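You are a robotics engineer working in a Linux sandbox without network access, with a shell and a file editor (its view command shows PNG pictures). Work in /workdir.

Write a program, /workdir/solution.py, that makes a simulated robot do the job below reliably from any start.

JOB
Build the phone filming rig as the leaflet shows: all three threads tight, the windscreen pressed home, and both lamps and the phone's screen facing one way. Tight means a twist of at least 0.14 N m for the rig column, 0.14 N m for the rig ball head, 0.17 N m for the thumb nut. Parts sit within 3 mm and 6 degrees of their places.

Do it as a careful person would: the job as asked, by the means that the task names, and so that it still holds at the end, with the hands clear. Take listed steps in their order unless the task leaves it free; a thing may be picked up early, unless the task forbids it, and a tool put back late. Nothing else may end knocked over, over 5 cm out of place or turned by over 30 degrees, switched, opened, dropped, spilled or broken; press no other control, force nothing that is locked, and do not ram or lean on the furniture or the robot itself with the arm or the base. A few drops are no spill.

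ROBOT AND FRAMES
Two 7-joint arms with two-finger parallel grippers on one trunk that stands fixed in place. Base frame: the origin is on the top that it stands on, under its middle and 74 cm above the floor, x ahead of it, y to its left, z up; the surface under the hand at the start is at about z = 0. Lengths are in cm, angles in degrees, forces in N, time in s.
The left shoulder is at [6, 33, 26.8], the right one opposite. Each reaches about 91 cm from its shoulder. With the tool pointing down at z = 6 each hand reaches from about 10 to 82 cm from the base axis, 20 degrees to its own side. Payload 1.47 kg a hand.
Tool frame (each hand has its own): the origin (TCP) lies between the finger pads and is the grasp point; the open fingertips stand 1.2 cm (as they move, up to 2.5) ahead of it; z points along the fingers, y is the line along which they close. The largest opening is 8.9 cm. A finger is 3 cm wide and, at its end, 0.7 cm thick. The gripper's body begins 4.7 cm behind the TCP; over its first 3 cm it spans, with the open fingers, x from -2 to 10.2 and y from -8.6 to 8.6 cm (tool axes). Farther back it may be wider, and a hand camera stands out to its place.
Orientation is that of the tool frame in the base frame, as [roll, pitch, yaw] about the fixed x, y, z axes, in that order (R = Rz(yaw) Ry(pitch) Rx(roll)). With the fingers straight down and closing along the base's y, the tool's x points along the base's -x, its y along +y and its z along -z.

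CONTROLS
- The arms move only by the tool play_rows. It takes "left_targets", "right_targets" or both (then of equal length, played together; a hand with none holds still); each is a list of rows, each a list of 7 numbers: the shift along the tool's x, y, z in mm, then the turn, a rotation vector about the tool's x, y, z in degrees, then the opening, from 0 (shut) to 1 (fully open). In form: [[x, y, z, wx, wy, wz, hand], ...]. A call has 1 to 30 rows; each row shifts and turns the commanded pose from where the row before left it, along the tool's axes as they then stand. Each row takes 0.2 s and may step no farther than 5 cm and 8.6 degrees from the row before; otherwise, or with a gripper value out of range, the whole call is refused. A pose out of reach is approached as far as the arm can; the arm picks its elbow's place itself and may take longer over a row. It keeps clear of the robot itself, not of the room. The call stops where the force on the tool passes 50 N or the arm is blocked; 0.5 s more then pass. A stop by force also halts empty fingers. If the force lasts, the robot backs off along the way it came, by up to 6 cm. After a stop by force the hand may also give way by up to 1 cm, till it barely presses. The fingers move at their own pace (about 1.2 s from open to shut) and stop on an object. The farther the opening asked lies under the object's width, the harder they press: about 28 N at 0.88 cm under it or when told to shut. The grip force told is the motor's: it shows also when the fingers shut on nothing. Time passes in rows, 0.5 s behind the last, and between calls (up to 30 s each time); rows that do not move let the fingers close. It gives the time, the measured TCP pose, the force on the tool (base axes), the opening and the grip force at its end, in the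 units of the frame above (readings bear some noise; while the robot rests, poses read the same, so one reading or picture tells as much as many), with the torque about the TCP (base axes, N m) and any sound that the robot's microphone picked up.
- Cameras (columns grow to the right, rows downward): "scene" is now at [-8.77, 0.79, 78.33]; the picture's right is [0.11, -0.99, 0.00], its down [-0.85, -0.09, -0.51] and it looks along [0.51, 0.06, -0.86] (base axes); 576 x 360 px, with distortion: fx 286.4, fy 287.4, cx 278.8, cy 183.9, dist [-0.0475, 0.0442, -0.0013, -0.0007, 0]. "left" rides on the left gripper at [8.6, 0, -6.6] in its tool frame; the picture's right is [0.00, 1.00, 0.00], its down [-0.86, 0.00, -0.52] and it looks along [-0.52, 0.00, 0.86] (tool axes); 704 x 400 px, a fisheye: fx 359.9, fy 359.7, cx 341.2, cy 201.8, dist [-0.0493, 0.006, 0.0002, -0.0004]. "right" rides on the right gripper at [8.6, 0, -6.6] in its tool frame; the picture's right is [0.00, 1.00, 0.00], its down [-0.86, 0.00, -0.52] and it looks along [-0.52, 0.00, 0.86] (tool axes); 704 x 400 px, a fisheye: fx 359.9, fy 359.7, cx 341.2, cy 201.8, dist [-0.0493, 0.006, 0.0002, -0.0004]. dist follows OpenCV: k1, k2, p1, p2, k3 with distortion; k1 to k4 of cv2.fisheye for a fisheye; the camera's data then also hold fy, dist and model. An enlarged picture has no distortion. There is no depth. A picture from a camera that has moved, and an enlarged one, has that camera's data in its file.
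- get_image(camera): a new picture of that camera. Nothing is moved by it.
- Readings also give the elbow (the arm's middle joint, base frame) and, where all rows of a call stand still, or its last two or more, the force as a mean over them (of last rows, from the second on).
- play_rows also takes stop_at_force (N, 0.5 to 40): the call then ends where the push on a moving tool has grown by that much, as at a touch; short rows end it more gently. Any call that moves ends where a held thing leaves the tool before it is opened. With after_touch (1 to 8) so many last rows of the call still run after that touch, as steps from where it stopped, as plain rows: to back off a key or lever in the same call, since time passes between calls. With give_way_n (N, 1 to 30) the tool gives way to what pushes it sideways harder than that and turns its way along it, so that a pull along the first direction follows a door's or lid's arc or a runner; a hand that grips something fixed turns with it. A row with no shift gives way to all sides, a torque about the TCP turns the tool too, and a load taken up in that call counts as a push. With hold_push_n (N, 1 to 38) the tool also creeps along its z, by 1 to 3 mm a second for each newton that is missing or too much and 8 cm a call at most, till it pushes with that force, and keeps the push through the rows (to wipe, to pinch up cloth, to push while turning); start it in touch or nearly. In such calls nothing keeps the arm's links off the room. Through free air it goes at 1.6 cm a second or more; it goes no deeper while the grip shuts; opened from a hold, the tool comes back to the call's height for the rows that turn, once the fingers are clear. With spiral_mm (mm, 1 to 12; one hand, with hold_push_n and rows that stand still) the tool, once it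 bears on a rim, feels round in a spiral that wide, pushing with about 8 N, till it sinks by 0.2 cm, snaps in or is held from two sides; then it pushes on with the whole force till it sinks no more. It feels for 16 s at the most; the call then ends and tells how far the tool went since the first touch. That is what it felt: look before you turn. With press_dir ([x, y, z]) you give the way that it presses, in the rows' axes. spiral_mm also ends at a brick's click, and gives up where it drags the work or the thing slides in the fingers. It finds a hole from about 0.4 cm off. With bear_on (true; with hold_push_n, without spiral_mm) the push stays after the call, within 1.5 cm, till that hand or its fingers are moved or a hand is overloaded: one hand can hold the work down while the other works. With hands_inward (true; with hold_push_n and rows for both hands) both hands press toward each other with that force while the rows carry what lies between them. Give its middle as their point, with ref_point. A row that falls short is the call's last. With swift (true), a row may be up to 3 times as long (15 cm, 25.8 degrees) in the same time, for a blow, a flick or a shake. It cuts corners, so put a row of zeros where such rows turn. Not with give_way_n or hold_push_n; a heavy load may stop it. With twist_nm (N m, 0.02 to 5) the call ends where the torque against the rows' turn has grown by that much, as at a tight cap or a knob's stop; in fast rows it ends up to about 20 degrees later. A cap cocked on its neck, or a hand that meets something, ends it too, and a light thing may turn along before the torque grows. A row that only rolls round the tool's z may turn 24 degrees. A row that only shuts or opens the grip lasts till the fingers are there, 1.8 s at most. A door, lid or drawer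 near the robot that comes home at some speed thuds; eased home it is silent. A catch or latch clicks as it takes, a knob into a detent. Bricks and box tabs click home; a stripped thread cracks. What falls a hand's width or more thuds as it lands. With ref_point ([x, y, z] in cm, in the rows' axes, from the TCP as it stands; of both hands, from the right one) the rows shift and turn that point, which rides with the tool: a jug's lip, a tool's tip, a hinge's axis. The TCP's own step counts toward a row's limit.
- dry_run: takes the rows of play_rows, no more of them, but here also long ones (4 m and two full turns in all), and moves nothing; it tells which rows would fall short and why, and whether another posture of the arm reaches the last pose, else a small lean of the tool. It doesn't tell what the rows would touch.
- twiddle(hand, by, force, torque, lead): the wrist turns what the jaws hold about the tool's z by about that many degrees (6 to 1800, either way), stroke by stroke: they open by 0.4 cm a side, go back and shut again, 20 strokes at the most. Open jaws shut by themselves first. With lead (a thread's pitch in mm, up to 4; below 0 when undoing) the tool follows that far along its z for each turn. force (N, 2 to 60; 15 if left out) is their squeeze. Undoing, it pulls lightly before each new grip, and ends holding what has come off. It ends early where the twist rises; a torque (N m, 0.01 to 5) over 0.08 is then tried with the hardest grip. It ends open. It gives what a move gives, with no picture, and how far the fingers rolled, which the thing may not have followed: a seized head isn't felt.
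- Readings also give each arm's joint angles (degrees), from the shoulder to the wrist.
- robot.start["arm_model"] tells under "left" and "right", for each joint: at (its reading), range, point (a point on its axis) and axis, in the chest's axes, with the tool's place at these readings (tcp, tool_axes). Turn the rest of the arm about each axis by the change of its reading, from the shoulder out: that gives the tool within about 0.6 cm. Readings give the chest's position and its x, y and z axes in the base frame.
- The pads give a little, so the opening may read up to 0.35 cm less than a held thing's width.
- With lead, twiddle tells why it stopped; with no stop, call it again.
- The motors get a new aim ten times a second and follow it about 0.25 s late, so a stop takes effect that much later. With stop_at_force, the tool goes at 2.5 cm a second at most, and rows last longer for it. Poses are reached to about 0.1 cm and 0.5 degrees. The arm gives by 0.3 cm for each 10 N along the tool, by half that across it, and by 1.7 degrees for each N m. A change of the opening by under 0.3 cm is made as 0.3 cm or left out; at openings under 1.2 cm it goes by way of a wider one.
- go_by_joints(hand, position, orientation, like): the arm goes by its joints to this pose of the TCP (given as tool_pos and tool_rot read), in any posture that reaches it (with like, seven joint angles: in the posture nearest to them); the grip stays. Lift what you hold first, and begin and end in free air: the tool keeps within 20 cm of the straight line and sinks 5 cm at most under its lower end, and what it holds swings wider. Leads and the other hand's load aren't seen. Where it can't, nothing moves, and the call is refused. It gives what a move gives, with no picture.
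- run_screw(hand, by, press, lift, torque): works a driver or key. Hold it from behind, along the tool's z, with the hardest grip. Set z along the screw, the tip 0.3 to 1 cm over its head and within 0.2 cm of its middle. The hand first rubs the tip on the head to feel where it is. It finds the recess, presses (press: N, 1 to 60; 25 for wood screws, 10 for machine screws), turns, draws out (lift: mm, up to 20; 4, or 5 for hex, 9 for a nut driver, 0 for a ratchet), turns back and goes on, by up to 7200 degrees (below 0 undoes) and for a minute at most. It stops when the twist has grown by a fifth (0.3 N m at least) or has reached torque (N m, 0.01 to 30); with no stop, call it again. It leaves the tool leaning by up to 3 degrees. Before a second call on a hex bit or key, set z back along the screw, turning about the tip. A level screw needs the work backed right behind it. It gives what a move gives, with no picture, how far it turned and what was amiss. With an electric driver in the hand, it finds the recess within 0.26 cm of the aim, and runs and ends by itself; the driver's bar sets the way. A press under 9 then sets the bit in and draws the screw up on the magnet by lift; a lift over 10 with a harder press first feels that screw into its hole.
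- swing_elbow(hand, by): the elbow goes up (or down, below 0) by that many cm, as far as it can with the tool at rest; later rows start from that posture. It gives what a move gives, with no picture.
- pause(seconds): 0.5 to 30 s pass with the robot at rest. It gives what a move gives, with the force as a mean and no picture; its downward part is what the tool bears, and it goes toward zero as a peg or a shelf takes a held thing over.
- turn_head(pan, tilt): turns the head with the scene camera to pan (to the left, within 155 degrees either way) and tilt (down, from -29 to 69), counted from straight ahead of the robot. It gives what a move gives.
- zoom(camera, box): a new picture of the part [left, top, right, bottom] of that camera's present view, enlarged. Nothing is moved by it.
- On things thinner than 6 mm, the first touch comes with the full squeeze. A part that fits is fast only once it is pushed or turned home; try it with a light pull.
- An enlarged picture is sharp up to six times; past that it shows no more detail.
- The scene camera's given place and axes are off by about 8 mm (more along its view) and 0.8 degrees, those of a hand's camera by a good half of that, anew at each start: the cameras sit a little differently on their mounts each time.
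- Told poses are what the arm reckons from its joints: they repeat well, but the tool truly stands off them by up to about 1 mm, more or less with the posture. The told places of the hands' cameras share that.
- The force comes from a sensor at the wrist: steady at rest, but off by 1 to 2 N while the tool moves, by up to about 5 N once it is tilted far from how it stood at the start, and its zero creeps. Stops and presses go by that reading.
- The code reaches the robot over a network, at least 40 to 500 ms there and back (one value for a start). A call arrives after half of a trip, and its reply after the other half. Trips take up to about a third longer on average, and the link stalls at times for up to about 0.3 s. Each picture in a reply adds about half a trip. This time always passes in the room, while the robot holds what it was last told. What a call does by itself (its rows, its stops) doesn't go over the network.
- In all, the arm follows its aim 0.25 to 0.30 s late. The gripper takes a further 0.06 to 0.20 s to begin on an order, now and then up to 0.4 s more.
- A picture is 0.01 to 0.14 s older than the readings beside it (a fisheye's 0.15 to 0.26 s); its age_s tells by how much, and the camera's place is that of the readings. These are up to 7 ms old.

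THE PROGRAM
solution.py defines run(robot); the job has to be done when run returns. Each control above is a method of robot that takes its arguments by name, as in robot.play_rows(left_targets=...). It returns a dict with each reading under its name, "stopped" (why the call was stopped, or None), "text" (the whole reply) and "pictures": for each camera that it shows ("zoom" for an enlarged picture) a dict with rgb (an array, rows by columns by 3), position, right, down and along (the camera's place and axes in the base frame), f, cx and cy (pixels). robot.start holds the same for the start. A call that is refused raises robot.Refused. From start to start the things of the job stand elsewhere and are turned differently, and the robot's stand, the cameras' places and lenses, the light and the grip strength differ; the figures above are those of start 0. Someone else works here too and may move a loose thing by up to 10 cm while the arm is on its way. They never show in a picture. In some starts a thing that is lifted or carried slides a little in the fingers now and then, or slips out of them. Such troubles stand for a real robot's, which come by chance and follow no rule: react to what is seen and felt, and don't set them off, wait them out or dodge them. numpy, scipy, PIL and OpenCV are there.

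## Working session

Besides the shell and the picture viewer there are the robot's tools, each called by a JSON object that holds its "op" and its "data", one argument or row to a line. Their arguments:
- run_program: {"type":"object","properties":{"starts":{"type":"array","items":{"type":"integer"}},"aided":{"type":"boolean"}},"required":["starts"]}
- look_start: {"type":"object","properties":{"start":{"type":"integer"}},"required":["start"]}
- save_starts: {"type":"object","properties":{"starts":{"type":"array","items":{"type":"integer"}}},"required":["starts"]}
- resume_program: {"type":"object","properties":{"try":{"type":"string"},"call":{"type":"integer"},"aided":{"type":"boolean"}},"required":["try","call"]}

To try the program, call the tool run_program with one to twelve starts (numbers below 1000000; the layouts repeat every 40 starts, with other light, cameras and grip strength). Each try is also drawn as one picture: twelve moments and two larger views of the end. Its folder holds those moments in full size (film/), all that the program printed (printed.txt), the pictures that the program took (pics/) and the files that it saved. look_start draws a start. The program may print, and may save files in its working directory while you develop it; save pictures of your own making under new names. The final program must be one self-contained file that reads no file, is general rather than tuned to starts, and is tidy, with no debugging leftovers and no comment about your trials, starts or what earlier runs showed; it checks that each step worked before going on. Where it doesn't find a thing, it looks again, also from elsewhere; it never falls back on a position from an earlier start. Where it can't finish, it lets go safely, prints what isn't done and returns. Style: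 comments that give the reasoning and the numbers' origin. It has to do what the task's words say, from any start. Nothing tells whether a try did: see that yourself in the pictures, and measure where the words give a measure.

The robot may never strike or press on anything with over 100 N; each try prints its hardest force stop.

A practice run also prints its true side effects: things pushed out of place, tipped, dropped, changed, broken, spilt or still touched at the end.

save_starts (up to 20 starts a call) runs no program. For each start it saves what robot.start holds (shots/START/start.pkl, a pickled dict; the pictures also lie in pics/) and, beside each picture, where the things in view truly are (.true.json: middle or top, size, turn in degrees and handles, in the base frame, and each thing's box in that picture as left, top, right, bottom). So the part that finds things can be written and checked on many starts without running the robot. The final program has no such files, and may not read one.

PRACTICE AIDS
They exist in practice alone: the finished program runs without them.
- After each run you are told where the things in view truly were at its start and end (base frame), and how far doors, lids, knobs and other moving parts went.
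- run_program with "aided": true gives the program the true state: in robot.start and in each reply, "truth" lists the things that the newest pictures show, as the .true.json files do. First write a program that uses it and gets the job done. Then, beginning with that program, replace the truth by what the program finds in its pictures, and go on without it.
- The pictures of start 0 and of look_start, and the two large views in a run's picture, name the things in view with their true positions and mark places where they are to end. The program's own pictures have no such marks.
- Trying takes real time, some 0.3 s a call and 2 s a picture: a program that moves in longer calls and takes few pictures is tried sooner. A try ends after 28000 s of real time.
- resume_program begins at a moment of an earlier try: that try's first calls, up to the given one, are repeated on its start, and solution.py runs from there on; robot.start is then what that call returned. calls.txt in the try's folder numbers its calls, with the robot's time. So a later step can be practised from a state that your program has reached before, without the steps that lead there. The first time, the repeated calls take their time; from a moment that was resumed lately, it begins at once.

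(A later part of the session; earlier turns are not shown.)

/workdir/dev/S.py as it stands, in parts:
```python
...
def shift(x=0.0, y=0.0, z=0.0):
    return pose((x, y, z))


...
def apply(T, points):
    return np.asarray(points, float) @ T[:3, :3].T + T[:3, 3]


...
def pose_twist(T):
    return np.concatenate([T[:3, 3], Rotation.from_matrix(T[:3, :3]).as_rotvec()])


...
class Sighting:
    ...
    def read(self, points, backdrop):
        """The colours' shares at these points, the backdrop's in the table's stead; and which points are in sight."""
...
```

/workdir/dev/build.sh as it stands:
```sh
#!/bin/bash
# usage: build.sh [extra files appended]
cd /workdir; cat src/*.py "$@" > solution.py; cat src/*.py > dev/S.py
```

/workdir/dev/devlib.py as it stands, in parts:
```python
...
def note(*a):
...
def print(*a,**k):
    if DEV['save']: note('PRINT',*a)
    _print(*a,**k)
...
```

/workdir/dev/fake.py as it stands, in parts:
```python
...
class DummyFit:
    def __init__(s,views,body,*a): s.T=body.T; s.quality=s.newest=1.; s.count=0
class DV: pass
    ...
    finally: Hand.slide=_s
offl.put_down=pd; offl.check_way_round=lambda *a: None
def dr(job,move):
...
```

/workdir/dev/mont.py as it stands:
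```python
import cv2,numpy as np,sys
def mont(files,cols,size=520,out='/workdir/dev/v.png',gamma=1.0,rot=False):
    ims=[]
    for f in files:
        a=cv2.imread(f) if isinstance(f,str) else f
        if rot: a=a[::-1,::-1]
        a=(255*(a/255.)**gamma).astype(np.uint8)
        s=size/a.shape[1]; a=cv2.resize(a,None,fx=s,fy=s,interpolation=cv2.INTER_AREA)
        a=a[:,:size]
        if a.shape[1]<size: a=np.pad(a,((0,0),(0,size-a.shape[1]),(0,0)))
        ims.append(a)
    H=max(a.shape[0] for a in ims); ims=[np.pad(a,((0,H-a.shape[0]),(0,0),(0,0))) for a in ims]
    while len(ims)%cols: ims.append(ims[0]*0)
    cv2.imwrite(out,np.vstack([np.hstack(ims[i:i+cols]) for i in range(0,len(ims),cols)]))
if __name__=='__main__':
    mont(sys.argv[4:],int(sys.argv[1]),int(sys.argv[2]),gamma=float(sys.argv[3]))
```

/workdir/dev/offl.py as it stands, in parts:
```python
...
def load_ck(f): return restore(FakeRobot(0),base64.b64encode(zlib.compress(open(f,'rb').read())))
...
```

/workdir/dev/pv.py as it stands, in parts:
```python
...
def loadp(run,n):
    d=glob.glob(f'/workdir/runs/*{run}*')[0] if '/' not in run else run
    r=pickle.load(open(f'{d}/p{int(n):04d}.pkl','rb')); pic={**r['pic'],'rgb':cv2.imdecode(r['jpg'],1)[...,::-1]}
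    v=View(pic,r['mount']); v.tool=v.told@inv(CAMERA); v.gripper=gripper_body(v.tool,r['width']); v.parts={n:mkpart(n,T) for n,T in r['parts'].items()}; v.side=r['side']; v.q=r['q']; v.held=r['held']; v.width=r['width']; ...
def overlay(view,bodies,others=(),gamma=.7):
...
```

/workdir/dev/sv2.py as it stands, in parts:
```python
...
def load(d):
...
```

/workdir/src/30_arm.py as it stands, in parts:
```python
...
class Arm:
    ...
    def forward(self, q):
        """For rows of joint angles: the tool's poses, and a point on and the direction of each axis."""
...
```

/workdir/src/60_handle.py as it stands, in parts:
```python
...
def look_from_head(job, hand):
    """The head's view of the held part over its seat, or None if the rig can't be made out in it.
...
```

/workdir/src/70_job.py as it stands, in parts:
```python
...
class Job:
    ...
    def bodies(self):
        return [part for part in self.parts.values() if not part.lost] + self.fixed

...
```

```bash
cd /workdir && cat src/35_find.py src/40_calib.py src/48_survey.py
```

```text
# ---------------------------------------------------------------- finding things on the table

# Colours against the table's, so that they hold in any light: the ranges of log brightness,
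# log red over green and log blue over green, as read off the parts in pictures.
COLOURS = {
    "table": ((-0.7, 0.7), (-0.04, 0.04), (-0.045, 0.045)),
    "black": ((-9, -0.65), (-0.2, 0.1), (-0.15, 0.3)),
    "screen": ((-9, -0.5), (-0.2, 0.7), (-1.0, 0.3)),
    "steel": ((-0.9, 9), (-0.2, 0.02), (0.04, 0.3)),
    "white": ((-0.7, 9), (-0.15, 0.02), (0.025, 0.25)),
    "paper": ((-0.7, 9), (-0.07, 0.0), (0.04, 0.12)),
    "panel": ((-0.8, 0.3), (-0.03, 0.07), (-0.25, 0.02)),
    "wood": ((-1.1, 0.3), (0.04, 0.2), (-0.3, -0.04)),
    "brass": ((-1.5, 9), (-0.05, 0.22), (-1.2, -0.18)),
    "orange": ((-2, 9), (0.22, 0.7), (-1.5, -0.25)),
    "red": ((-9, 9), (0.6, 9), (-0.3, 0.3)),
    "blue": ((-9, 9), (-9, -0.2), (0.4, 9)),
    "teal": ((-9, 9), (-9, -0.3), (-0.2, 0.3)),
}
COLOUR_INDEX = {name: i for i, name in enumerate(COLOURS)}
CELL = 0.5
# All of the table that the arms reach, as a grid of points.
GRID = np.stack(np.meshgrid(np.arange(-15, 90, CELL), np.arange(-80, 80, CELL), indexing="ij"), -1)


def colour_measures(rgb):
    red, green, blue = np.moveaxis(np.log(rgb + 4), -1, 0)  # the 4 keeps the grain in black from counting as a colour
    return np.stack([green, red - green, blue - green])


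def table_colour(views):
    """The middle colour right in front of the robot, where the table fills most of what the gripper leaves free."""
    points, pixels = np.array([[x, y, 0] for x in range(14, 46) for y in range(-25, 26)], float), []
    for view in views:
        uv = view.project(points)
        u, v = uv[view.inside(uv) & (view.cast(uv, [view.gripper])[1] < 0)].astype(int).T
        pixels.append(view.smooth[v, u])
    return np.median(colour_measures(np.concatenate(pixels)), 1)


def settled(shape, T):
    """A turned shape's pose with its middle over the origin and its lowest point on the table."""
    return shift(*-apply(T, shape.middle)[:2], -apply(T, shape.all_corners)[:, 2].min()) @ T


def rests(shape, spins):
    """The poses in which a shape can lie on the table, but for its yaw.  The upright one is first."""
    planes, found = ConvexHull(shape.all_corners).equations, []
    for down in (-UP, [0, 1, 0], [0, -1, 0], [1, 0, 0], [-1, 0, 0], [0, 1, 1], [0, -1, 1], UP):
        for _ in range(3):  # it settles on the face of its hull that lies under its centroid
            slope = np.maximum(planes[:, :3] @ down, 1e-9)
            down = planes[(-(planes[:, :3] @ shape.centroid + planes[:, 3]) / slope).argmin(), :3]
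        if all((spin[:3, :3] @ down) @ -T[2, :3] < 0.95 for T in found for spin in spins):
            found.append(settled(shape, pose(R=Rotation.align_vectors([-UP], [down])[0].as_matrix())))
    return found


class Sighting:
    """A wide view, with how well each pixel suits each colour, and which pixels show the robot."""

    STRIDE = 6  # masks are made on every sixth pixel

    def __init__(self, view, table, balls):
        self.view = view
        measures = colour_measures(view.smooth) - table[:, None, None]
        self.suits = np.empty(measures.shape[1:] + (len(COLOURS),), np.uint8)
        for i, ranges in enumerate(COLOURS.values()):
            inside = [np.minimum(m - low, high - m) / soft for m, (low, high), soft in zip(measures, ranges, (0.2, 0.025, 0.03))]
            self.suits[..., i] = 255 * np.clip(0.5 + np.minimum.reduce(inside), 0, 1)
        self.uv = np.stack(np.meshgrid(*[np.arange(0.0, n, self.STRIDE) for n in view.size]), -1)
        self.casts = {}
        to = balls[:, :3] - view.eye
        along = view.rays(self.uv) @ to.T
        self.robot = (((to ** 2).sum(1) - np.maximum(along, 0) ** 2 < balls[:, 3] ** 2).any(-1)
                      | np.isfinite(self.cast(view.gripper)[0]))

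    def cast(self, body):
        """A body's depth and colour at each pixel."""
        key = id(body.shape), body.T.tobytes()
        if key not in self.casts:
            depth, _, piece = (a.reshape(self.uv.shape[:2]) for a in self.view.cast(self.uv.reshape(-1, 2), [body]))
            self.casts[key] = depth, np.array([COLOUR_INDEX.get(c, 0) for c in body.shape.colours], np.uint8)[piece]
        return self.casts[key]

    def backdrop(self, known):
        """For each pixel: how far off a new thing would show in it, and the colour that it has if there is none.

        Only the table, wood and black plastic are plain enough for that, and not at their outlines.
        """
        depth, colour = np.where(self.robot, 0, np.inf), np.zeros(self.robot.shape, np.uint8)
        for d, c in map(self.cast, known):
            depth, colour = np.minimum(d, depth), np.where(d < depth, c, colour)
        around = np.ones((3, 3), np.uint8)
        plain = (np.isin(colour, [COLOUR_INDEX[c] for c in ("table", "wood", "black")])
                 & (cv2.erode(colour, around) == cv2.dilate(colour, around)))
        return np.where(plain, cv2.erode(depth, around), 0), colour

    def read(self, points, backdrop):
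        """The colours' shares at these points, the backdrop's in the table's stead; and which points are in sight."""
        uv = self.view.project(points)
        u, v = np.moveaxis(uv.clip(0, self.view.size - 1).round().astype(int), -1, 0)
        depth, colour = (a[v // self.STRIDE, u // self.STRIDE] for a in backdrop)
        valid = self.view.inside(uv) & (np.linalg.norm(points - self.view.eye, axis=-1) < depth + 0.5)
        suits = self.suits[v, u]
        suits[..., 0] = self.suits[v, u, colour]
        return suits * (valid[..., None] / np.float32(255)), valid


class Chart:
    """What some sightings show beside the known things.

    `unlikely` marks down the grid points as places for a new thing, by 1 for those off the table.
    `mistaken` are poses that a closer look has not borne out.
    """

    HEIGHT = 17  # up to the bar on the rig; what is higher adds nothing

    def __init__(self, sightings, known, unlikely=0, mistaken=()):
        self.sightings, self.known, self.unlikely, self.mistaken = sightings, known, np.float32(unlikely), mistaken
        self.backdrops = [s.backdrop(known) for s in sightings]
        self.layers = {}

    def layer(self, z):
        """At a height: each colour's mean share, and how free a point is.  It is free if any view sees table through it."""
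        if z in self.layers:
            return self.layers[z]
        points = np.dstack([GRID, np.full(GRID.shape[:2], z)])
        total, free, count = 0, 0, 0
        for sighting, backdrop in zip(self.sightings, self.backdrops):
            suits, valid = sighting.read(points, backdrop)
            total, free, count = total + suits, np.maximum(free, suits[..., 0]), count + valid
        mean = total / np.maximum(count, 1).astype(np.float32)[..., None]
        mean[count == 0, 0] = 0.4  # what no view shows is more likely table than not
        self.layers[z] = np.moveaxis(mean - mean[..., :1], -1, 0).copy(), np.where(count, free, 0.5).astype(np.float32)
        return self.layers[z]

    def probes(self, body):
        """Points of a body as seen from above, with their colours and weights, and points all round it."""
        rng = np.random.default_rng(0)
        cloud, found = body.cloud(), []
        for x, y in ((0, 0), (25, 0), (-25, 0), (0, 25), (0, -25)):
            eye = np.array([x, y, 50.0])
            rays = unit(cloud[rng.integers(len(cloud), size=200)] + rng.normal(0, 0.3, (200, 3)) - eye)
            depth, piece = body.shape.cast(apply(inv(body.T), eye), rays @ body.T[:3, :3])
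            found += [(eye + r * (d + 0.15), body.shape.colours[k]) for r, d, k in zip(rays, depth, piece) if k >= 0]
        inner = []
        for colour in sorted({c for _, c in found}):  # a big patch of colour tells little more than a small one
            points = np.array([p for p, c in found if c == colour and p[2] < self.HEIGHT]).reshape(-1, 3)
            inner += [(p, COLOUR_INDEX[colour]) for p in rng.permutation(points)[:int(1.2 * len(points) ** 0.5)]]
        outline = apply(body.T, body.shape.all_corners)[:, :2]
        outline = outline[ConvexHull(outline).vertices]
        sides = np.roll(outline, -1, 0) - outline
        lengths = np.linalg.norm(sides, axis=1)
        at = np.linspace(0, lengths.sum(), 24, endpoint=False)
        k = np.searchsorted(lengths.cumsum(), at, "right")
        ring = outline[k] + unit(sides[k]) * (at - lengths.cumsum()[k] + lengths[k])[:, None] + unit(sides[k])[:, ::-1] * [0.8, -0.8]
        return inner, np.c_[ring, np.full(len(ring), cloud[:, 2].min() + min(np.ptp(cloud[:, 2]) / 2, 2))]

    def guesses(self, shape, rest, period, count):
        """The likeliest poses: the shape's colours inside it and bare table round it."""
        inner, ring = self.probes(Body(shape, rest))
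        terms = ([(p, self.layer(round(p[2]))[0][c], 1 / len(inner)) for p, c in inner]
                 + [(p, self.layer(round(p[2]))[1], 0.7 / len(ring)) for p in ring])
        step = min(15, math.degrees(1.2 / np.linalg.norm(ring[:, :2], axis=1).max()))  # the rim moves 1.2 cm
        (nx, ny), found = GRID.shape[:2], []
        for yaw in np.arange(0, period, step):
            score, R = np.zeros((nx, ny), np.float32) - self.unlikely, turn("z", yaw)
            for p, layer, weight in terms:
                i, j = (apply(R, p)[:2] / CELL).round().astype(int)
                score[max(-i, 0):nx - max(i, 0), max(-j, 0):ny - max(j, 0)] += \
                    np.float32(weight) * layer[max(i, 0):nx + min(i, 0), max(j, 0):ny + min(j, 0)]
            for _ in range(3):
                i, j = np.unravel_index(score.argmax(), score.shape)
                found.append((float(score[i, j]), shift(*GRID[i, j]) @ R @ rest))
                score[max(i - 6, 0):i + 7, max(j - 6, 0):j + 7] = -9
        best = []
        for score, T in sorted(found, key=lambda f: -f[0]):
            middle = apply(T, shape.middle)
            if len(best) < count and all(np.linalg.norm(apply(B, shape.middle) - middle) > 2
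                                         or abs(wrap(apart(B, T)[1], period)) > 35 for _, B in best):
                best.append((score, T))
        return best

    def shares(self, body):
        """For each sighting: the part of a body that it shows, and how well the colours there suit it."""
        cloud = body.cloud()[::max(len(body.shape.cloud()) // 300, 1)]
        colours = np.array([COLOUR_INDEX[c] for c in body.shape.colours])
        inner = cloud + 0.12 * (body.middle() - cloud)
        for sighting, backdrop in zip(self.sightings, self.backdrops):
            suits, valid = sighting.read(inner, backdrop)
            _, which, piece = sighting.view.cast(sighting.view.project(inner), [body])
            hit = np.nonzero(valid & (which == 0))[0]
            suits[:, COLOUR_INDEX["steel"]] += 0.7 * suits[:, 0]  # steel mirrors the table
            suits[:, COLOUR_INDEX["black"]] *= 1 - 0.6 * suits[:, 0]  # black in front of black proves little
            colour = colours[piece[hit]]
            weights = np.bincount(colour)[colour] ** -0.5  # the small patches of colour tell the most
            yield valid.mean(), np.average(suits[hit, colour], weights=weights) if len(hit) else 0.0

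    def confirm(self, shape, T, askew=False):
        """Fits a guess to the edges.  Gives how well edges and colours bear it out (0 to 1, None if unseen), and the pose."""
        body = Body(shape, T)
        shown = np.array([share for share, _ in self.shares(body)])
        distance = np.array([np.linalg.norm(s.view.eye - body.middle()) for s in self.sightings])
        use = [i for i in np.argsort(-shown / distance)[:4] if shown[i] > 0.5]
        if not use:
            return None, T
        sigma = [0.3, 0.3, 0.5, 7, 7, 7] if askew else [0.45, 0.45, 0.1, 0.5, 0.5, body.yaw_for(0.6)]
        fit = Fit([self.sightings[i].view for i in use], body, self.known, pose(body.middle()), sigma)
        colour = np.array([suits for _, suits in self.shares(Body(shape, fit.T))])[use].mean()
        if apply(fit.T, shape.all_corners)[:, 2].min() < -0.6:  # sunk into the table
            return 0.0, fit.T
        doubts = sum(np.linalg.norm(apply(fit.T - T, shape.middle)) < 1 and fit.T[:, 2] @ T[:, 2] > 0.95 for T in self.mistaken)
        # The smallest part shows some 15 edge points in each view.  Far fewer than that can match by chance.
        return fit.quality * min(colour, 1) * min(fit.count / 30, 1) * 0.8 ** doubts, fit.T

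    def find(self, shape, poses, spins=1):
        """The best score and pose for a shape that lies in one of these ways, and is alike in `spins` yaws if upright."""
        def better(best, T):
            score, T = self.confirm(shape, T)
            return (score, T) if score and score > best[0] else best

        best = 0.0, None
        for rest in poses:
            for _, T in self.guesses(shape, rest, 360 / spins if lean(rest) < 5 else 360, 5):
                if best[0] < 0.85:
                    best = better(best, T)
            if best[0] > 0.75:  # another thing does not get so far, but the same one end for end may
                break
        return better(best, Body(shape, best[1]).reversed()) if best[0] else best

    def climb(self, shape, T):
        """For a thing so big and plain that its colours leave it some cm in doubt: moves it till its edges fit well."""
        steps = [shift(x, y) @ turn("z", yaw) for x, y, yaw in itertools.product((-2.5, 0, 2.5), (-2.5, 0, 2.5), (-6, 0, 6))]
        for _ in range(3):
            score, T = self.confirm(shape, T)
            if score and score < 0.65:
                _, T = max((self.confirm(shape, T @ step) for step in steps), key=lambda found: found[0] or 0)
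            T = on_table(T)
        return T

    def tumble(self, shape, point):
        """The pose near a point in which the shape's silhouettes cover the most of its colours; by a random search."""
        rng, hull = np.random.default_rng(0), ConvexHull(shape.all_corners)
        faces = shape.all_corners[hull.simplices] - shape.middle
        areas = np.linalg.norm(np.cross(faces[:, 1] - faces[:, 0], faces[:, 2] - faces[:, 0]), axis=1)
        k = np.searchsorted(areas.cumsum() / areas.sum(), (np.arange(200) + 0.5) / 200)
        points, normals = (rng.dirichlet([1, 1, 1], len(k))[..., None] * faces[k]).sum(1), hull.equations[k, :3]
        colours = [COLOUR_INDEX[c] for c in set(shape.colours)]
        middles, turns = point + rng.normal(0, 1.5, (600, 3)), Rotation.random(600, random_state=0)
        for step in np.geomspace(0.3 * shape.radius, 0.08, 22):
            R, cover = turns.as_matrix().transpose(0, 2, 1), 0
            world = middles[:, None] + points @ R
            for sighting, backdrop in zip(self.sightings, self.backdrops):
                suits = sighting.read(world, backdrop)[0]
                facing = abs((normals @ R * unit(middles - sighting.view.eye)[:, None]).sum(-1))
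                gain = 2 * suits[..., colours].max(-1) * (1 - 0.6 * suits[..., 0]) - 1 + (suits.max(-1) == 0)
                cover += (gain * facing * (world[..., 2] > -0.3)).sum(1)
            best = np.argsort(-cover)[np.arange(600) % 100]
            spread = step * (np.arange(600) >= 100)[:, None]  # the best hundred stay as they are
            middles = middles[best] + spread * rng.normal(0, 0.6, (600, 3))
            turns = Rotation.from_rotvec(spread * rng.normal(0, 1.5 / shape.radius, (600, 3))) * turns[best]
        return pose(middles[0], turns[0].as_matrix()) @ shift(*-shape.middle)

    def find_askew(self, shape, poses):
        """The best score and pose for a shape that may lean on other things: the best fits are shaken and fitted anew."""
        guesses = sorted((g for rest in poses for g in self.guesses(shape, rest, 360, 3)), key=lambda g: -g[0])
        body = Body(shape, self.tumble(shape, apply(guesses[0][1], shape.middle)))
        tries = [T for _, T in guesses[:20]] + [body.T, *map(body.flipped, "xyz")]  # silhouettes hardly tell these apart
        rng, found, middle = np.random.default_rng(0), [], pose(shape.middle)
        for shake in (1, 0.6, 0.3, 0):
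            found = sorted(found + [self.confirm(shape, T, askew=True) for T in tries], key=lambda f: -(f[0] or 0))
            tries = [T @ middle @ twist_pose(rng.normal(0, shake * np.repeat([0.5, 0.2], 3))) @ inv(middle)
                     for _, T in found[:4] for _ in range(6)]
        return found[0][0] or 0.0, found[0][1]


def calibrate(hand, base, others):
    """Finds how the hand's camera sits on its mount, and with it the base's place.

    The base's disc is seen from two heights and three sides.  Only the true mount puts it at one
    and the same place, flat on the table, in all of these pictures.
    """
    middle = np.array([0, 0, 1.0])
    outward, seen = heading(base.T[:3, 3] - hand.arm.shoulder), []
    for x, y, z, yaw in ((0, 0, 24, -120), (0, 0, 24, 0), (0, 0, 24, 120), (0, 0, 13, 120), (0, 0, 13, 0),
                         (0, 0, 13, -120), (-6, 6, 17, 0), (0, -6, 17, 0)):
        try:
            hand.travel(shift(*base.T[:2, 3], z) @ turn("z", outward) @ shift(x, y) @ turn("z", yaw) @ DOWN)
        except Trouble:
            continue
        view = hand.look(apply(base.T, base.shape.all_corners), 1.5)
        fit = Fit([view], base, others, base.T, [0.9, 0.9, 0.7, 1, 1, 0.001])
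        if fit.quality > 0.6:
            T = inv(view.told) @ fit.T
            seen.append((view.told, apply(T, middle), T[:3, 2]))
    if len(seen) < 4:
        raise Trouble("the base can't be seen well enough")

    def misfit(x):
        # Each term over its spread: 0.3 mm and 0.3 degrees for a picture, 4 to 8 mm and 0.45 degrees for the mount.
        cameras = [(told @ twist_pose(x[:6]), point, normal) for told, point, normal in seen]
        return np.concatenate([(apply(T, point) - middle - [*x[6:], 0]) / 0.03 for T, point, _ in cameras]
                              + [(T[:3, :3] @ normal)[:2] / 0.005 for T, _, normal in cameras]
                              + [x[:3] / [0.4, 0.4, 0.8], x[3:6] / 0.008])

    x = least_squares(misfit, [0] * 6 + list(base.T[:2, 3]), loss="soft_l1", f_scale=2).x
    hand.mount, base.T = twist_pose(x[:6]), shift(*x[6:])
    note("calibrated", hand.side, len(seen), x[:3], np.degrees(x[3:6]), x[6:], abs(misfit(x)).max())


# ---------------------------------------------------------------- surveying the table

# Where the left camera looks down from; the right one mirrors it.  At this height the gripper
# passes over the leaflet and the partition, and the views overlap on all of the table.
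STATIONS = ((14, 68, 52), (34, 44, 52), (36, 10, 52), (20, 12, 52))
MORE_STATIONS = ((24, 56, 50), (46, 28, 50), (44, -8, 50), (26, -6, 50), (14, 14, 50))
# The big things come first, so that a small one is not taken for a piece of them.
BY_SIZE = ("bar", "phone", "lamp 1", "lamp 2", "cradle", "ball head", "microphone", "column", "windscreen",
           "orange filter", "white filter", "nut")
# What a part may fall onto: the table, the rack, the base or a filter's slot, and the phone's slot.
LEVELS = (0, 2.6, 1.6, 0.6)


def tour(job, stations):
    """Wide pictures from both hands, each as (hand, view, the robot's balls)."""
    shots = []
    for hand, side in zip(job.hands, (1, -1)):
        hand.set_width(FULL_WIDTH)
        for x, y, z in stations:
            shot = hand.look_down([(x, side * y, z)])
            if shot:
                shots.append((hand, *shot))
    return shots


def sightings_of(shots):
    """Shots as sightings, by the cameras' mounts as they are known by now."""
    for hand, view, _ in shots:
        view.T = view.told @ hand.mount
        if hand.table_colour is None:
            hand.table_colour = table_colour([v for h, v, _ in shots if h is hand])
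    return [Sighting(view, hand.table_colour, balls) for hand, view, balls in shots]


def map_table(job, sightings):
    """The grid points within the outline of the bare table, but for those under the robot."""
    bare = cv2.morphologyEx((Chart(sightings, []).layer(0)[1] > 0.8).astype(np.uint8), cv2.MORPH_OPEN, np.ones((3, 3)))
    _, labels, stats, _ = cv2.connectedComponentsWithStats(bare)
    largest = labels == 1 + stats[1:, cv2.CC_STAT_AREA].argmax()
    table = cv2.fillConvexPoly(np.zeros_like(bare), cv2.convexHull(cv2.findNonZero(largest.astype(np.uint8))), 1) > 0
    for foot in [np.zeros(3)] + [hand.arm.shoulder for hand in job.hands]:
        table &= np.linalg.norm(GRID - foot[:2], axis=2) > 8
    return table


def partition_behind(leaflet, table):
    """The partition stands along that edge of the table which the leaflet has its back to."""
    points = np.concatenate([GRID[table], apply(leaflet.T, leaflet.shape.all_corners)[:, :2]])
    middle, back = points.mean(0), heading(leaflet.T[:3, 1])
    distance, yaw = min((((points - middle) @ turn("z", a)[:2, 0]).max(), a) for a in back + np.arange(-20, 21))
    return Body(PARTITION, shift(*middle) @ turn("z", yaw - 90) @ shift(y=distance))


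def find_furniture(job, sightings):
    """Finds the leaflet, the partition, the base and the rack with its things; whether all were there."""
    job.table, job.fixed = map_table(job, sightings), []
    full_rack = joined([Body(EMPTY_RACK, np.eye(4))] + [Body(SHAPES[name], T) for name, T in RACK.items()]).shape
    found = []
    for shape, spins in ((LEAFLET, 1), (SHAPES["base"], 360), (full_rack, 1)):
        chart = Chart(sightings, found[:], ~job.table)
        if job.calibrated:
            score, T = chart.find(shape, [np.eye(4)], spins)
        else:  # the views may be a cm apart as yet, so that only the colours count
            score, T = chart.guesses(shape, np.eye(4), 360 / spins, 1)[0]
            score -= 0.5
        note("furniture", score, T[:2, 3] if T is not None else None)
        if score < 0.35:
            return False
        found.append(Body(shape, on_table(T)))
    leaflet, base, rack = found
    if leaflet.T[:2, 1] @ (leaflet.T - base.T)[:2, 3] < 0:  # it faces the work
        leaflet.T = leaflet.T @ turn("z", 180)
    if job.calibrated:
        leaflet.T = Chart(sightings, [base, rack]).climb(LEAFLET, leaflet.T)
    job.fixed = [leaflet, Body(EMPTY_RACK, rack.T), partition_behind(leaflet, job.table)]
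    for name, T in {"base": base.T, **{name: rack.T @ T for name, T in RACK.items()}}.items():
        job.parts[name].T, job.parts[name].lost = T, False
    return True


def search(job, sightings, least, fallen=False):
    """Looks for the lost parts in these sightings; whether none is left."""
    off_table = cv2.dilate(job.table.astype(np.uint8), np.ones((17, 17))) == 0  # shadows can eat into its outline
    for part in (job.parts[name] for name in BY_SIZE):
        if part.lost:
            far = 0.008 * np.linalg.norm(GRID - part.middle()[:2], axis=2) if fallen else 0  # it seldom rolls far
            chart = Chart(sightings, job.bodies(), off_table + far, part.mistaken)
            poses = [shift(z=z) @ T for z in (LEVELS if fallen else [0]) for T in part.rests]
            score, T = chart.find(part.shape, poses, 360 if part.kind in ROUND else len(part.spins))
            note("search", part.name, score, T[:3, 3] if T is not None else None, lean(T) if T is not None else None)
            part.askew = fallen and (score < 0.75 or apply(T, part.shape.all_corners)[:, 2].min() > 0.35)
            if fallen and score < 0.85:
                loose, askew = chart.find_askew(part.shape, poses)
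                note("askew", loose, apply(askew, part.shape.middle), askew[2, :3])
                if loose > score + 0.08:  # with more freedom any fit gets a little better
                    score, T, part.askew = loose, askew, True
            if score <= least:
                continue
            if part.kind == "phone" and T[2, 1] < 0.5:
                # Its screen looks the same from both ends.  It topples over its lower edge, or else keeps its heading.
                T = min(T, Body(part.shape, T).flipped("y"),
                        key=lambda A: np.linalg.norm((A - part.T)[:3, 3]) - 10 * A[:3, 2] @ part.T[:3, 2])
            part.T, part.lost, part.on = T, False, None
    return not any(part.lost for part in job.parts.values())


def survey(job):
    """Finds all things, and calibrates both cameras on the way."""
    job.floor = 36  # the partition's height, until it is known where things stand
    for hand in job.hands:
        hand.go(shift(z=max(job.floor + 8 - hand.T[2, 3], 1)) @ hand.T, 3.5)
    shots = tour(job, STATIONS)
    if not find_furniture(job, sightings_of(shots)):
        shots += tour(job, MORE_STATIONS)
        if not find_furniture(job, sightings_of(shots)):
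            raise Trouble("the leaflet, the base or the rack can't be found")
    job.floor = 6  # the fingertips then pass over the parts, which are not known yet
    base = job.parts["base"]
    for hand in job.hands:
        hand.claim_room()
        calibrate(hand, base, [b for b in job.bodies() if b is not base])
    job.calibrated, sightings = True, sightings_of(shots)
    if not (find_furniture(job, sightings) and search(job, sightings, 0.6)):
        sightings = sightings_of(shots + tour(job, MORE_STATIONS))
        if not find_furniture(job, sightings):
            raise Trouble("the leaflet, the base or the rack can't be found")
        search(job, sightings, 0.45)
    job.floor = 0


def review(job, sightings):
    """Checks that the rig and the parts are where they were; gives the parts that are not."""
    present = [part for part in job.parts.values() if not part.lost]
    missed = [part for part in present if any(T is part.T for T in part.mistaken)]  # by a close look
    rig = [part for part in present if part.fitted]
    whole = joined(rig)
    chart = Chart(sightings, [b for b in job.bodies() if b not in rig], ~job.table)
    score, T = chart.confirm(whole.shape, whole.T)
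    note("review rig", score)
    if score is not None and score < 0.5:
        score, T = max((score, T), chart.find(whole.shape, [np.eye(4)], 1 if job.parts["bar"].fitted else 360),
                       key=lambda found: found[0])
    if score is not None and score > 0.4:
        move_along(rig, on_table(T) @ inv(whole.T))
    gone = [part for part in missed if not part.fitted]
    for part in present:
        # Of the rig, only what sits on a peg can come off.  The rack's things are too thin to be sure of from above.
        if part.on is job.parts["bar"] if part.fitted else part not in missed and part.name not in RACK:
            score, T = Chart(sightings, [b for b in job.bodies() if b is not part]).confirm(part.shape, part.T)
            note("review", part.name, score)
            if score is not None and score < 0.35 and (part in missed or not part.fitted):
                gone.append(part)
    return gone


def look_again(job, point):
    """Looks round a point for what has been moved or dropped, and then, if need be, all over the table."""
    hand = min(job.hands, key=lambda h: abs(np.linalg.norm((point - h.arm.shoulder)[:2]) - 42))
    hand.set_width(FULL_WIDTH)
    way = pose(point * [1, 1, 0]) @ turn("z", heading(point - hand.arm.shoulder))
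    near = [hand.look_down([apply(way, (x * share, y * share, z)) for share in (1, 0.4) for z in (42, 52)])
            for x, y in ((-8, 14), (-8, -14), (8, 0))]
    shots, doubtful = [(hand, *shot) for shot in near if shot], set()
    for stations, least in (((), 0.6), (STATIONS, 0.55), (MORE_STATIONS, 0.4)):
        shots += tour(job, stations) if stations else []
        if shots:
            sightings = sightings_of(shots)
            for part in review(job, sightings):
                part.lost = True
                doubtful.add(part)
            if search(job, sightings, least, fallen=True):
                return
    for part in doubtful:  # it is nowhere else, so a close look will tell
        part.lost = False
```

```bash
cd /workdir/dev && export OMP_NUM_THREADS=1 OPENBLAS_NUM_THREADS=1 && cat > t41.py <<'EOF'
from pv import *
DEV['quiet']=False
for r,n,name in (('035',862,'white filter'),('036',1495,'phone')):
  d=pickle.load(open(f'/workdir/runs/{r}_start345/head.pkl','rb')); v=loadp('034_start345',n); ims=[]
  for k in (36,48):
    job=load_ck('/workdir/runs/034_start345/ck_phone.pkl'); job.robot.start['pictures']['scene']=d['full']; h=job.hands[1]
    for g,q in zip(job.hands,v.q): job.readings[g.side+'_joint angles']=np.degrees(q).tolist(); g.T=g.arm.forward(q[None])[0][0]
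    job.readings['right_width']=v.width; h.T=v.tool
    for m in('lamp 1','microphone','windscreen','white filter'): job.parts[m].on=None; job.parts[m].lost=True
    p=job.parts[name]; p.lost=False; p.T=v.parts[name].T; h.held=p; h.hold=inv(h.T)@p.T
    job.call=lambda *a,**kw: dict(pictures=dict(zoom=d[k]))
    t=time.time(); hv=look_from_head(job,h); print(time.time()-t,pose_twist(job.head_mount).round(3))
    if hv is None: print('NONE'); continue
    fit=Fit([hv],p,[b for b in job.bodies() if b is not p],h.T@shift(z=1.4),[0.4,.15,.7,.7,4,1]); note(fit,fit.spread,apply(fit.T,p.shape.middle)); p.T=fit.T
    ims.append(overlay(hv,[b for b in job.parts.values() if not b.lost]))
  cv2.imwrite(f'v{r[-1]}.png',np.hstack(ims))
cv2.imwrite('v.png',np.vstack([cv2.imread('v5.png'),cv2.imread('v6.png')]))
EOF
python t41.py; ls ../runs/035_start345 ../runs/036_start345; tail -30 ../solution.py
```

```text
[1471 0] measure lamp 2 1 q0.96 n253 [ 0.86 0.65 0.35 -0.01 -0.63 0.97] 0.96
[1471 0] measure cradle 1 q1.00 n107 [ 0. -0. -0.01 0. -0. -0. ] 1.00
0.17457127571105957 [-0.129 -0.046 -0.174 -0.011  0.008  0.015]
[1471 0] q1.00 n55 [-0.12 0.07 -0.04 -0.42 0.89 0.34] [0.07 0.14 0.16 0.01 0.01 0.01] [38.4 9.96 27.18]
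[1471 0] measure lamp 2 1 q0.96 n279 [ 0.83 0.62 0.44 -0.24 -0.79 0.85] 0.96
[1471 0] measure cradle 1 q0.99 n81 [ 0.01 -0.01 -0.02 0. -0. -0. ] 0.99
0.16225481033325195 [ 0.203 -0.252 -0.132 -0.014  0.004  0.015]
[1471 0] q0.98 n40 [-0.17 0.06 -0.11 -0.23 1.16 0.26] [0.09 0.14 0.17 0.01 0.02 0.01] [38.38 9.93 27.25]
[1471 0] measure lamp 2 1 q1.00 n86 [ 0.65 0.63 0.55 -0.05 0.09 0.65] 1.00
[1471 0] measure cradle 1 q1.00 n71 [-0.02 -0. -0.09 -0. -0. -0. ] 1.00
0.1353311538696289 [0.166 0.855 0.11  0.001 0.005 0.01 ]
[1471 0] q1.00 n135 [ 0.01 0.19 0.35 -0.77 0.48 0.19] [0.02 0.1 0.09 0. 0. 0.01] [38.57 1.95 31.3 ]
[1471 0] measure lamp 2 1 q0.89 n228 [ 0.87 0.66 0.33 0.04 -0.11 0.77] 0.89
[1471 0] measure cradle 1 q1.00 n81 [ 0. -0. -0.05 -0. -0. -0. ] 1.00
0.1560978889465332 [-0.013  0.684 -0.179 -0.002  0.007  0.011]
[1471 0] q1.00 n102 [ 0.02 0.12 0.22 -0.48 0.39 0.41] [0.03 0.12 0.11 0. 0. 0.01] [38.47 1.96 31.44]
../runs/035_start345:
calls.txt
film
film.png
head.pkl
pics
printed.txt
solution.py

../runs/036_start345:
calls.txt
film
film.png
head.pkl
pics
printed.txt
solution.py
import numpy as np,pickle
def run(robot):
    s=robot.get_image(camera='scene'); p=s['pictures']['scene']; out={'full':p,'r':{k:v for k,v in s.items() if k!='pictures'}}
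    print({k:v for k,v in p.items() if k!='rgb'})
    t=np.array(robot.start['right_tool_pos'])-[0,0,8]
    c=np.array([p[k] for k in('right','down','along')])@(t-p['position']); uv=c[:2]/c[2]*p['f']+[p['cx'],p['cy']]
    for h in (36,48,70):
        z=robot.zoom(camera='scene',box=[*(uv-h).tolist(),*(uv+h).tolist()])['pictures']['zoom']; out[h]=z; print(h,z['rgb'].shape,z['f'],z['cx'],z['cy'],z['position'],z['along'])
    pickle.dump(out,open('head.pkl','wb'))
```

View /workdir/dev/v.png

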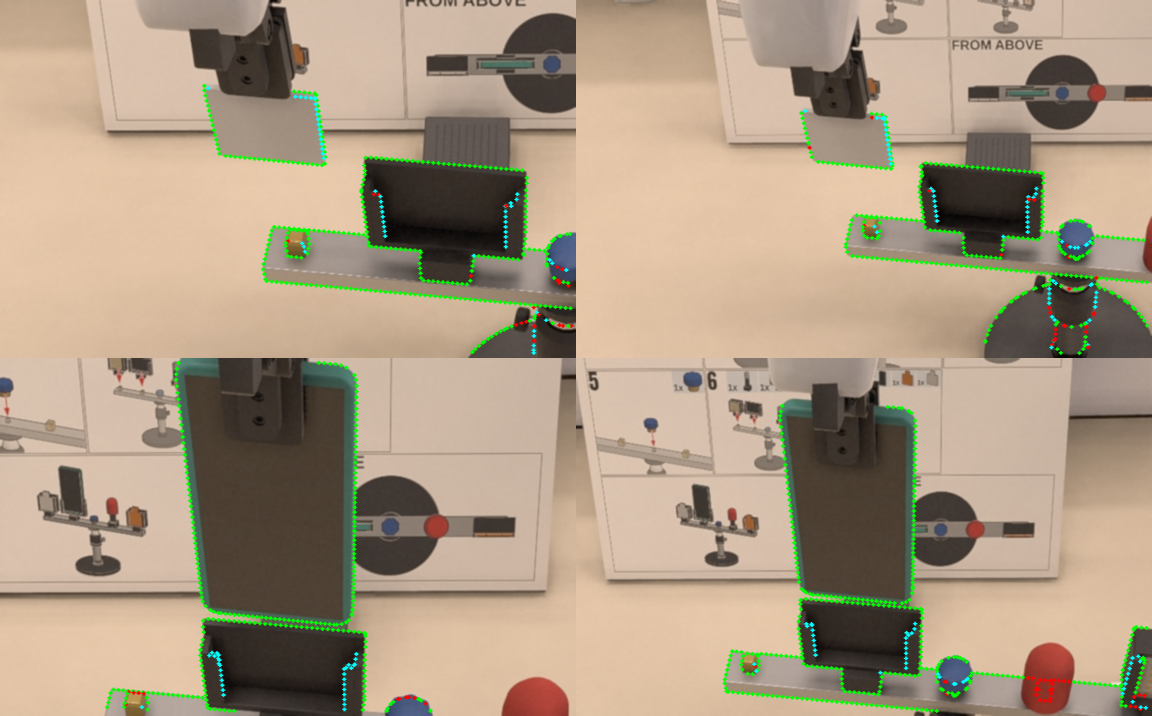

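```bash
cd /workdir/dev && export OMP_NUM_THREADS=1 OPENBLAS_NUM_THREADS=1 && sed -i 's/s.quality=s.newest=1.; s.count=0/s.quality=s.newest=1.; s.count=99/' fake.py && sed -i 's/^offl.put_down=pd; /offl.look_from_head=lambda *a: None; offl.put_down=pd; /' fake.py && (timeout 560 python fake.py $(seq 0 19) > fa.txt 2>&1 & timeout 560 python fake.py $(seq 20 39) > fb.txt 2>&1; wait); cat fa.txt fb.txt | cut -c1-260
```

```text
0 OK 42s yaw-89  >col:R2.0 col:R0.1 >balh:L2.0 balh:L0.1 >win:R3.0 bar:L1.5 nut:R1.3 lam1:R0.4 cra:L0.5 mic:L0.1 lam2:L1.6 win:R0.3 whif:L2.0 pho:R0.2 oraf:R1.9
1 OK 61s yaw-88  >col:R3.3 col:L0.2 >balh:R1.9 balh:L0.1 >nut:R1.3 >cra:R2.4 >mic:R0.1 >lam2:R2.6 >win:L4.2 >win:L2.6 bar:R4.7 nut:L0.7 lam1:L0.8 cra:L0.1 mic:L0.2 lam2:R0.8 win:L0.3 whif:R3.8 pho:R0.4 oraf:R2.8
2 OK 85s yaw-91  >col:L3.6 >col:R2.2 col:R0.1 >balh:R2.2 balh:L0.1 >nut:L3.2 >mic:L0.2 >lam2:L1.0 >win:R2.4 bar:L1.3 nut:R0.7 lam1:R0.2 cra:L0.2 mic:L0.3 lam2:L0.6 win:R0.3 whif:R2.9 pho:R0.2 oraf:R2.2
3 OK 55s yaw-89  >col:R2.3 col:R0.1 >balh:L1.8 balh:L0.1 >nut:L0.8 >cra:R0.5 >mic:R0.8 >win:L2.9 >win:R2.7 bar:R3.0 nut:L0.7 lam1:L0.4 cra:R0.4 mic:R0.1 lam2:L2.4 win:L0.3 whif:R2.3 pho:R0.2 oraf:R1.9
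4 OK 60s yaw-92  >col:L3.5 col:L0.1 >balh:L3.8 >balh:R2.1 balh:L0.1 >nut:R0.9 >win:L2.4 bar:L1.9 nut:R0.8 lam1:R0.3 cra:L0.4 mic:R0.3 lam2:R0.9 win:L0.3 whif:L2.0 pho:R0.2 oraf:R1.9
5 OK 64s yaw-86  >col:L3.2 col:L0.4 >balh:L1.9 balh:L0.1 >nut:R1.1 >lam1:L0.8 >cra:L0.5 >win:R5.4 >win:L3.6 >bar:L5.7 bar:R1.5 nut:L0.8 lam1:L0.3 cra:L0.3 mic:L0.2 lam2:L0.6 win:L0.3 whif:L2.0 pho:R0.2 oraf:R1.9
6 OK 56s yaw-89  >col:L3.6 col:L0.1 >balh:L1.9 balh:L0.1 >cra:L1.1 >mic:L2.5 >win:R8.9 >win:L3.2 bar:R1.2 nut:R1.4 lam1:R0.4 cra:L0.3 mic:L1.9 lam2:R0.6 win:L0.3 whif:L2.0 pho:R0.2 oraf:R1.9
7 OK 70s yaw-93  >col:L2.0 col:R0.1 >balh:L5.8 >balh:L2.1 balh:L0.2 >nut:L1.3 >win:R3.1 bar:L2.3 nut:L0.8 lam1:L3.4 cra:L0.4 mic:L0.1 lam2:R0.5 win:R0.4 whif:L2.1 pho:L0.2 oraf:R1.8
8 OK 49s yaw-88  >col:L2.0 col:L0.1 >balh:R2.2 balh:L0.1 >lam2:L0.7 >win:L4.6 >win:L2.4 bar:R1.3 nut:R0.9 lam1:L0.6 cra:R0.6 mic:R0.6 lam2:L0.6 win:L0.4 whif:R2.3 pho:R0.2 oraf:R1.9
20 OK 48s yaw-86  >col:L4.7 >col:L2.4 col:R0.1 >balh:R2.1 balh:R0.1 >cra:L1.6 >win:R2.3 bar:R2.9 nut:L0.8 lam1:L1.0 cra:R0.3 mic:L0.1 lam2:R0.7 win:R0.3 whif:R2.3 pho:R0.2 oraf:R1.9
21 OK 55s yaw-134  >col:L1.9 col:L0.1 >balh:L2.5 balh:R0.3 >nut:R0.9 >cra:R3.2 >win:L3.4 bar:L1.4 nut:R0.8 lam1:L0.2 cra:R2.6 mic:L0.8 lam2:L1.1 win:R0.5 whif:L2.9 pho:L1.8 oraf:L3.0
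22 OK 65s yaw-87  >col:L3.7 >col:R2.8 col:L0.1 >balh:R7.7 >balh:R2.5 balh:R0.4 >nut:L2.0 >win:L3.4 bar:L1.3 nut:R0.9 lam1:R0.2 cra:R1.6 mic:R0.2 lam2:R0.6 win:L1.1 whif:L2.0 pho:R0.2 oraf:R1.9
23 OK 40s yaw-98  >col:L3.2 col:L0.1 >balh:L2.1 >balh:L1.8 balh:L0.1 >lam1:R1.0 >win:R3.2 bar:R1.3 nut:L0.9 lam1:R0.5 cra:R0.3 mic:R1.5 lam2:R0.8 win:R0.4 whif:R2.1 pho:R0.3 oraf:R1.9
24 OK 61s yaw-91  >col:L2.3 col:L0.1 >balh:L2.5 >balh:L2.1 balh:L0.1 >cra:R2.2 >win:R3.2 >win:L2.5 >bar:L3.2 bar:R1.4 nut:R0.8 >lam1:R2.4 lam1:R0.3 cra:R0.3 mic:R1.2 lam2:R3.1 win:L0.4 whif:R2.1 pho:R0.3 oraf:R1.9
25 OK 54s yaw-85  >col:R2.8 col:R0.1 >balh:L2.7 >balh:L2.4 balh:L0.1 >mic:L0.3 >win:R3.1 >win:R2.3 >bar:R5.4 bar:R1.3 nut:R0.8 lam1:R2.6 cra:L0.1 mic:L0.1 lam2:R1.2 win:R0.3 whif:R2.3 pho:R0.2 oraf:R1.9
26 OK 50s yaw-88  >col:L2.3 col:L0.1 >balh:R2.1 balh:R0.1 >lam1:L0.4 >cra:R4.4 >win:L3.6 bar:R2.0 nut:L0.7 lam1:L0.6 cra:R0.4 mic:R0.1 lam2:L0.6 win:L0.3 whif:R2.3 pho:R0.2 oraf:R1.9
27 OK 43s yaw-92  >col:L3.5 col:L0.1 >balh:L2.8 balh:L0.6 >win:R3.7 >win:L3.6 >bar:R2.9 bar:R1.4 nut:L0.8 lam1:R0.7 cra:L0.3 mic:R0.1 lam2:R1.1 win:L0.3 whif:L2.0 pho:R0.2 oraf:R1.9
28 OK 50s yaw-87  >col:R2.4 col:R0.1 >balh:L1.9 balh:L0.1 >nut:R1.7 >cra:R3.5 >win:R2.6 >win:L2.5 bar:R1.2 nut:R0.8 lam1:R1.3 cra:R0.3 mic:R1.1 lam2:R0.5 win:L0.3 whif:R2.3 pho:R0.2 oraf:R1.9
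29 OK 49s yaw-92  >col:R1.8 col:L0.1 >balh:R2.8 >balh:R2.2 balh:L0.1 >lam1:L1.6 >win:L3.0 >win:R2.8 bar:L1.3 nut:L2.0 lam1:L0.2 cra:R0.3 mic:L0.1 lam2:R0.8 win:L0.3 whif:L2.0 pho:R0.2 oraf:R1.9
```

```bash
cd /workdir && dev/build.sh dev/devlib.py && python -c "import ast;ast.parse(open('solution.py').read())" && cp -r src dev/src_bak7
```

```text
(no output)
```

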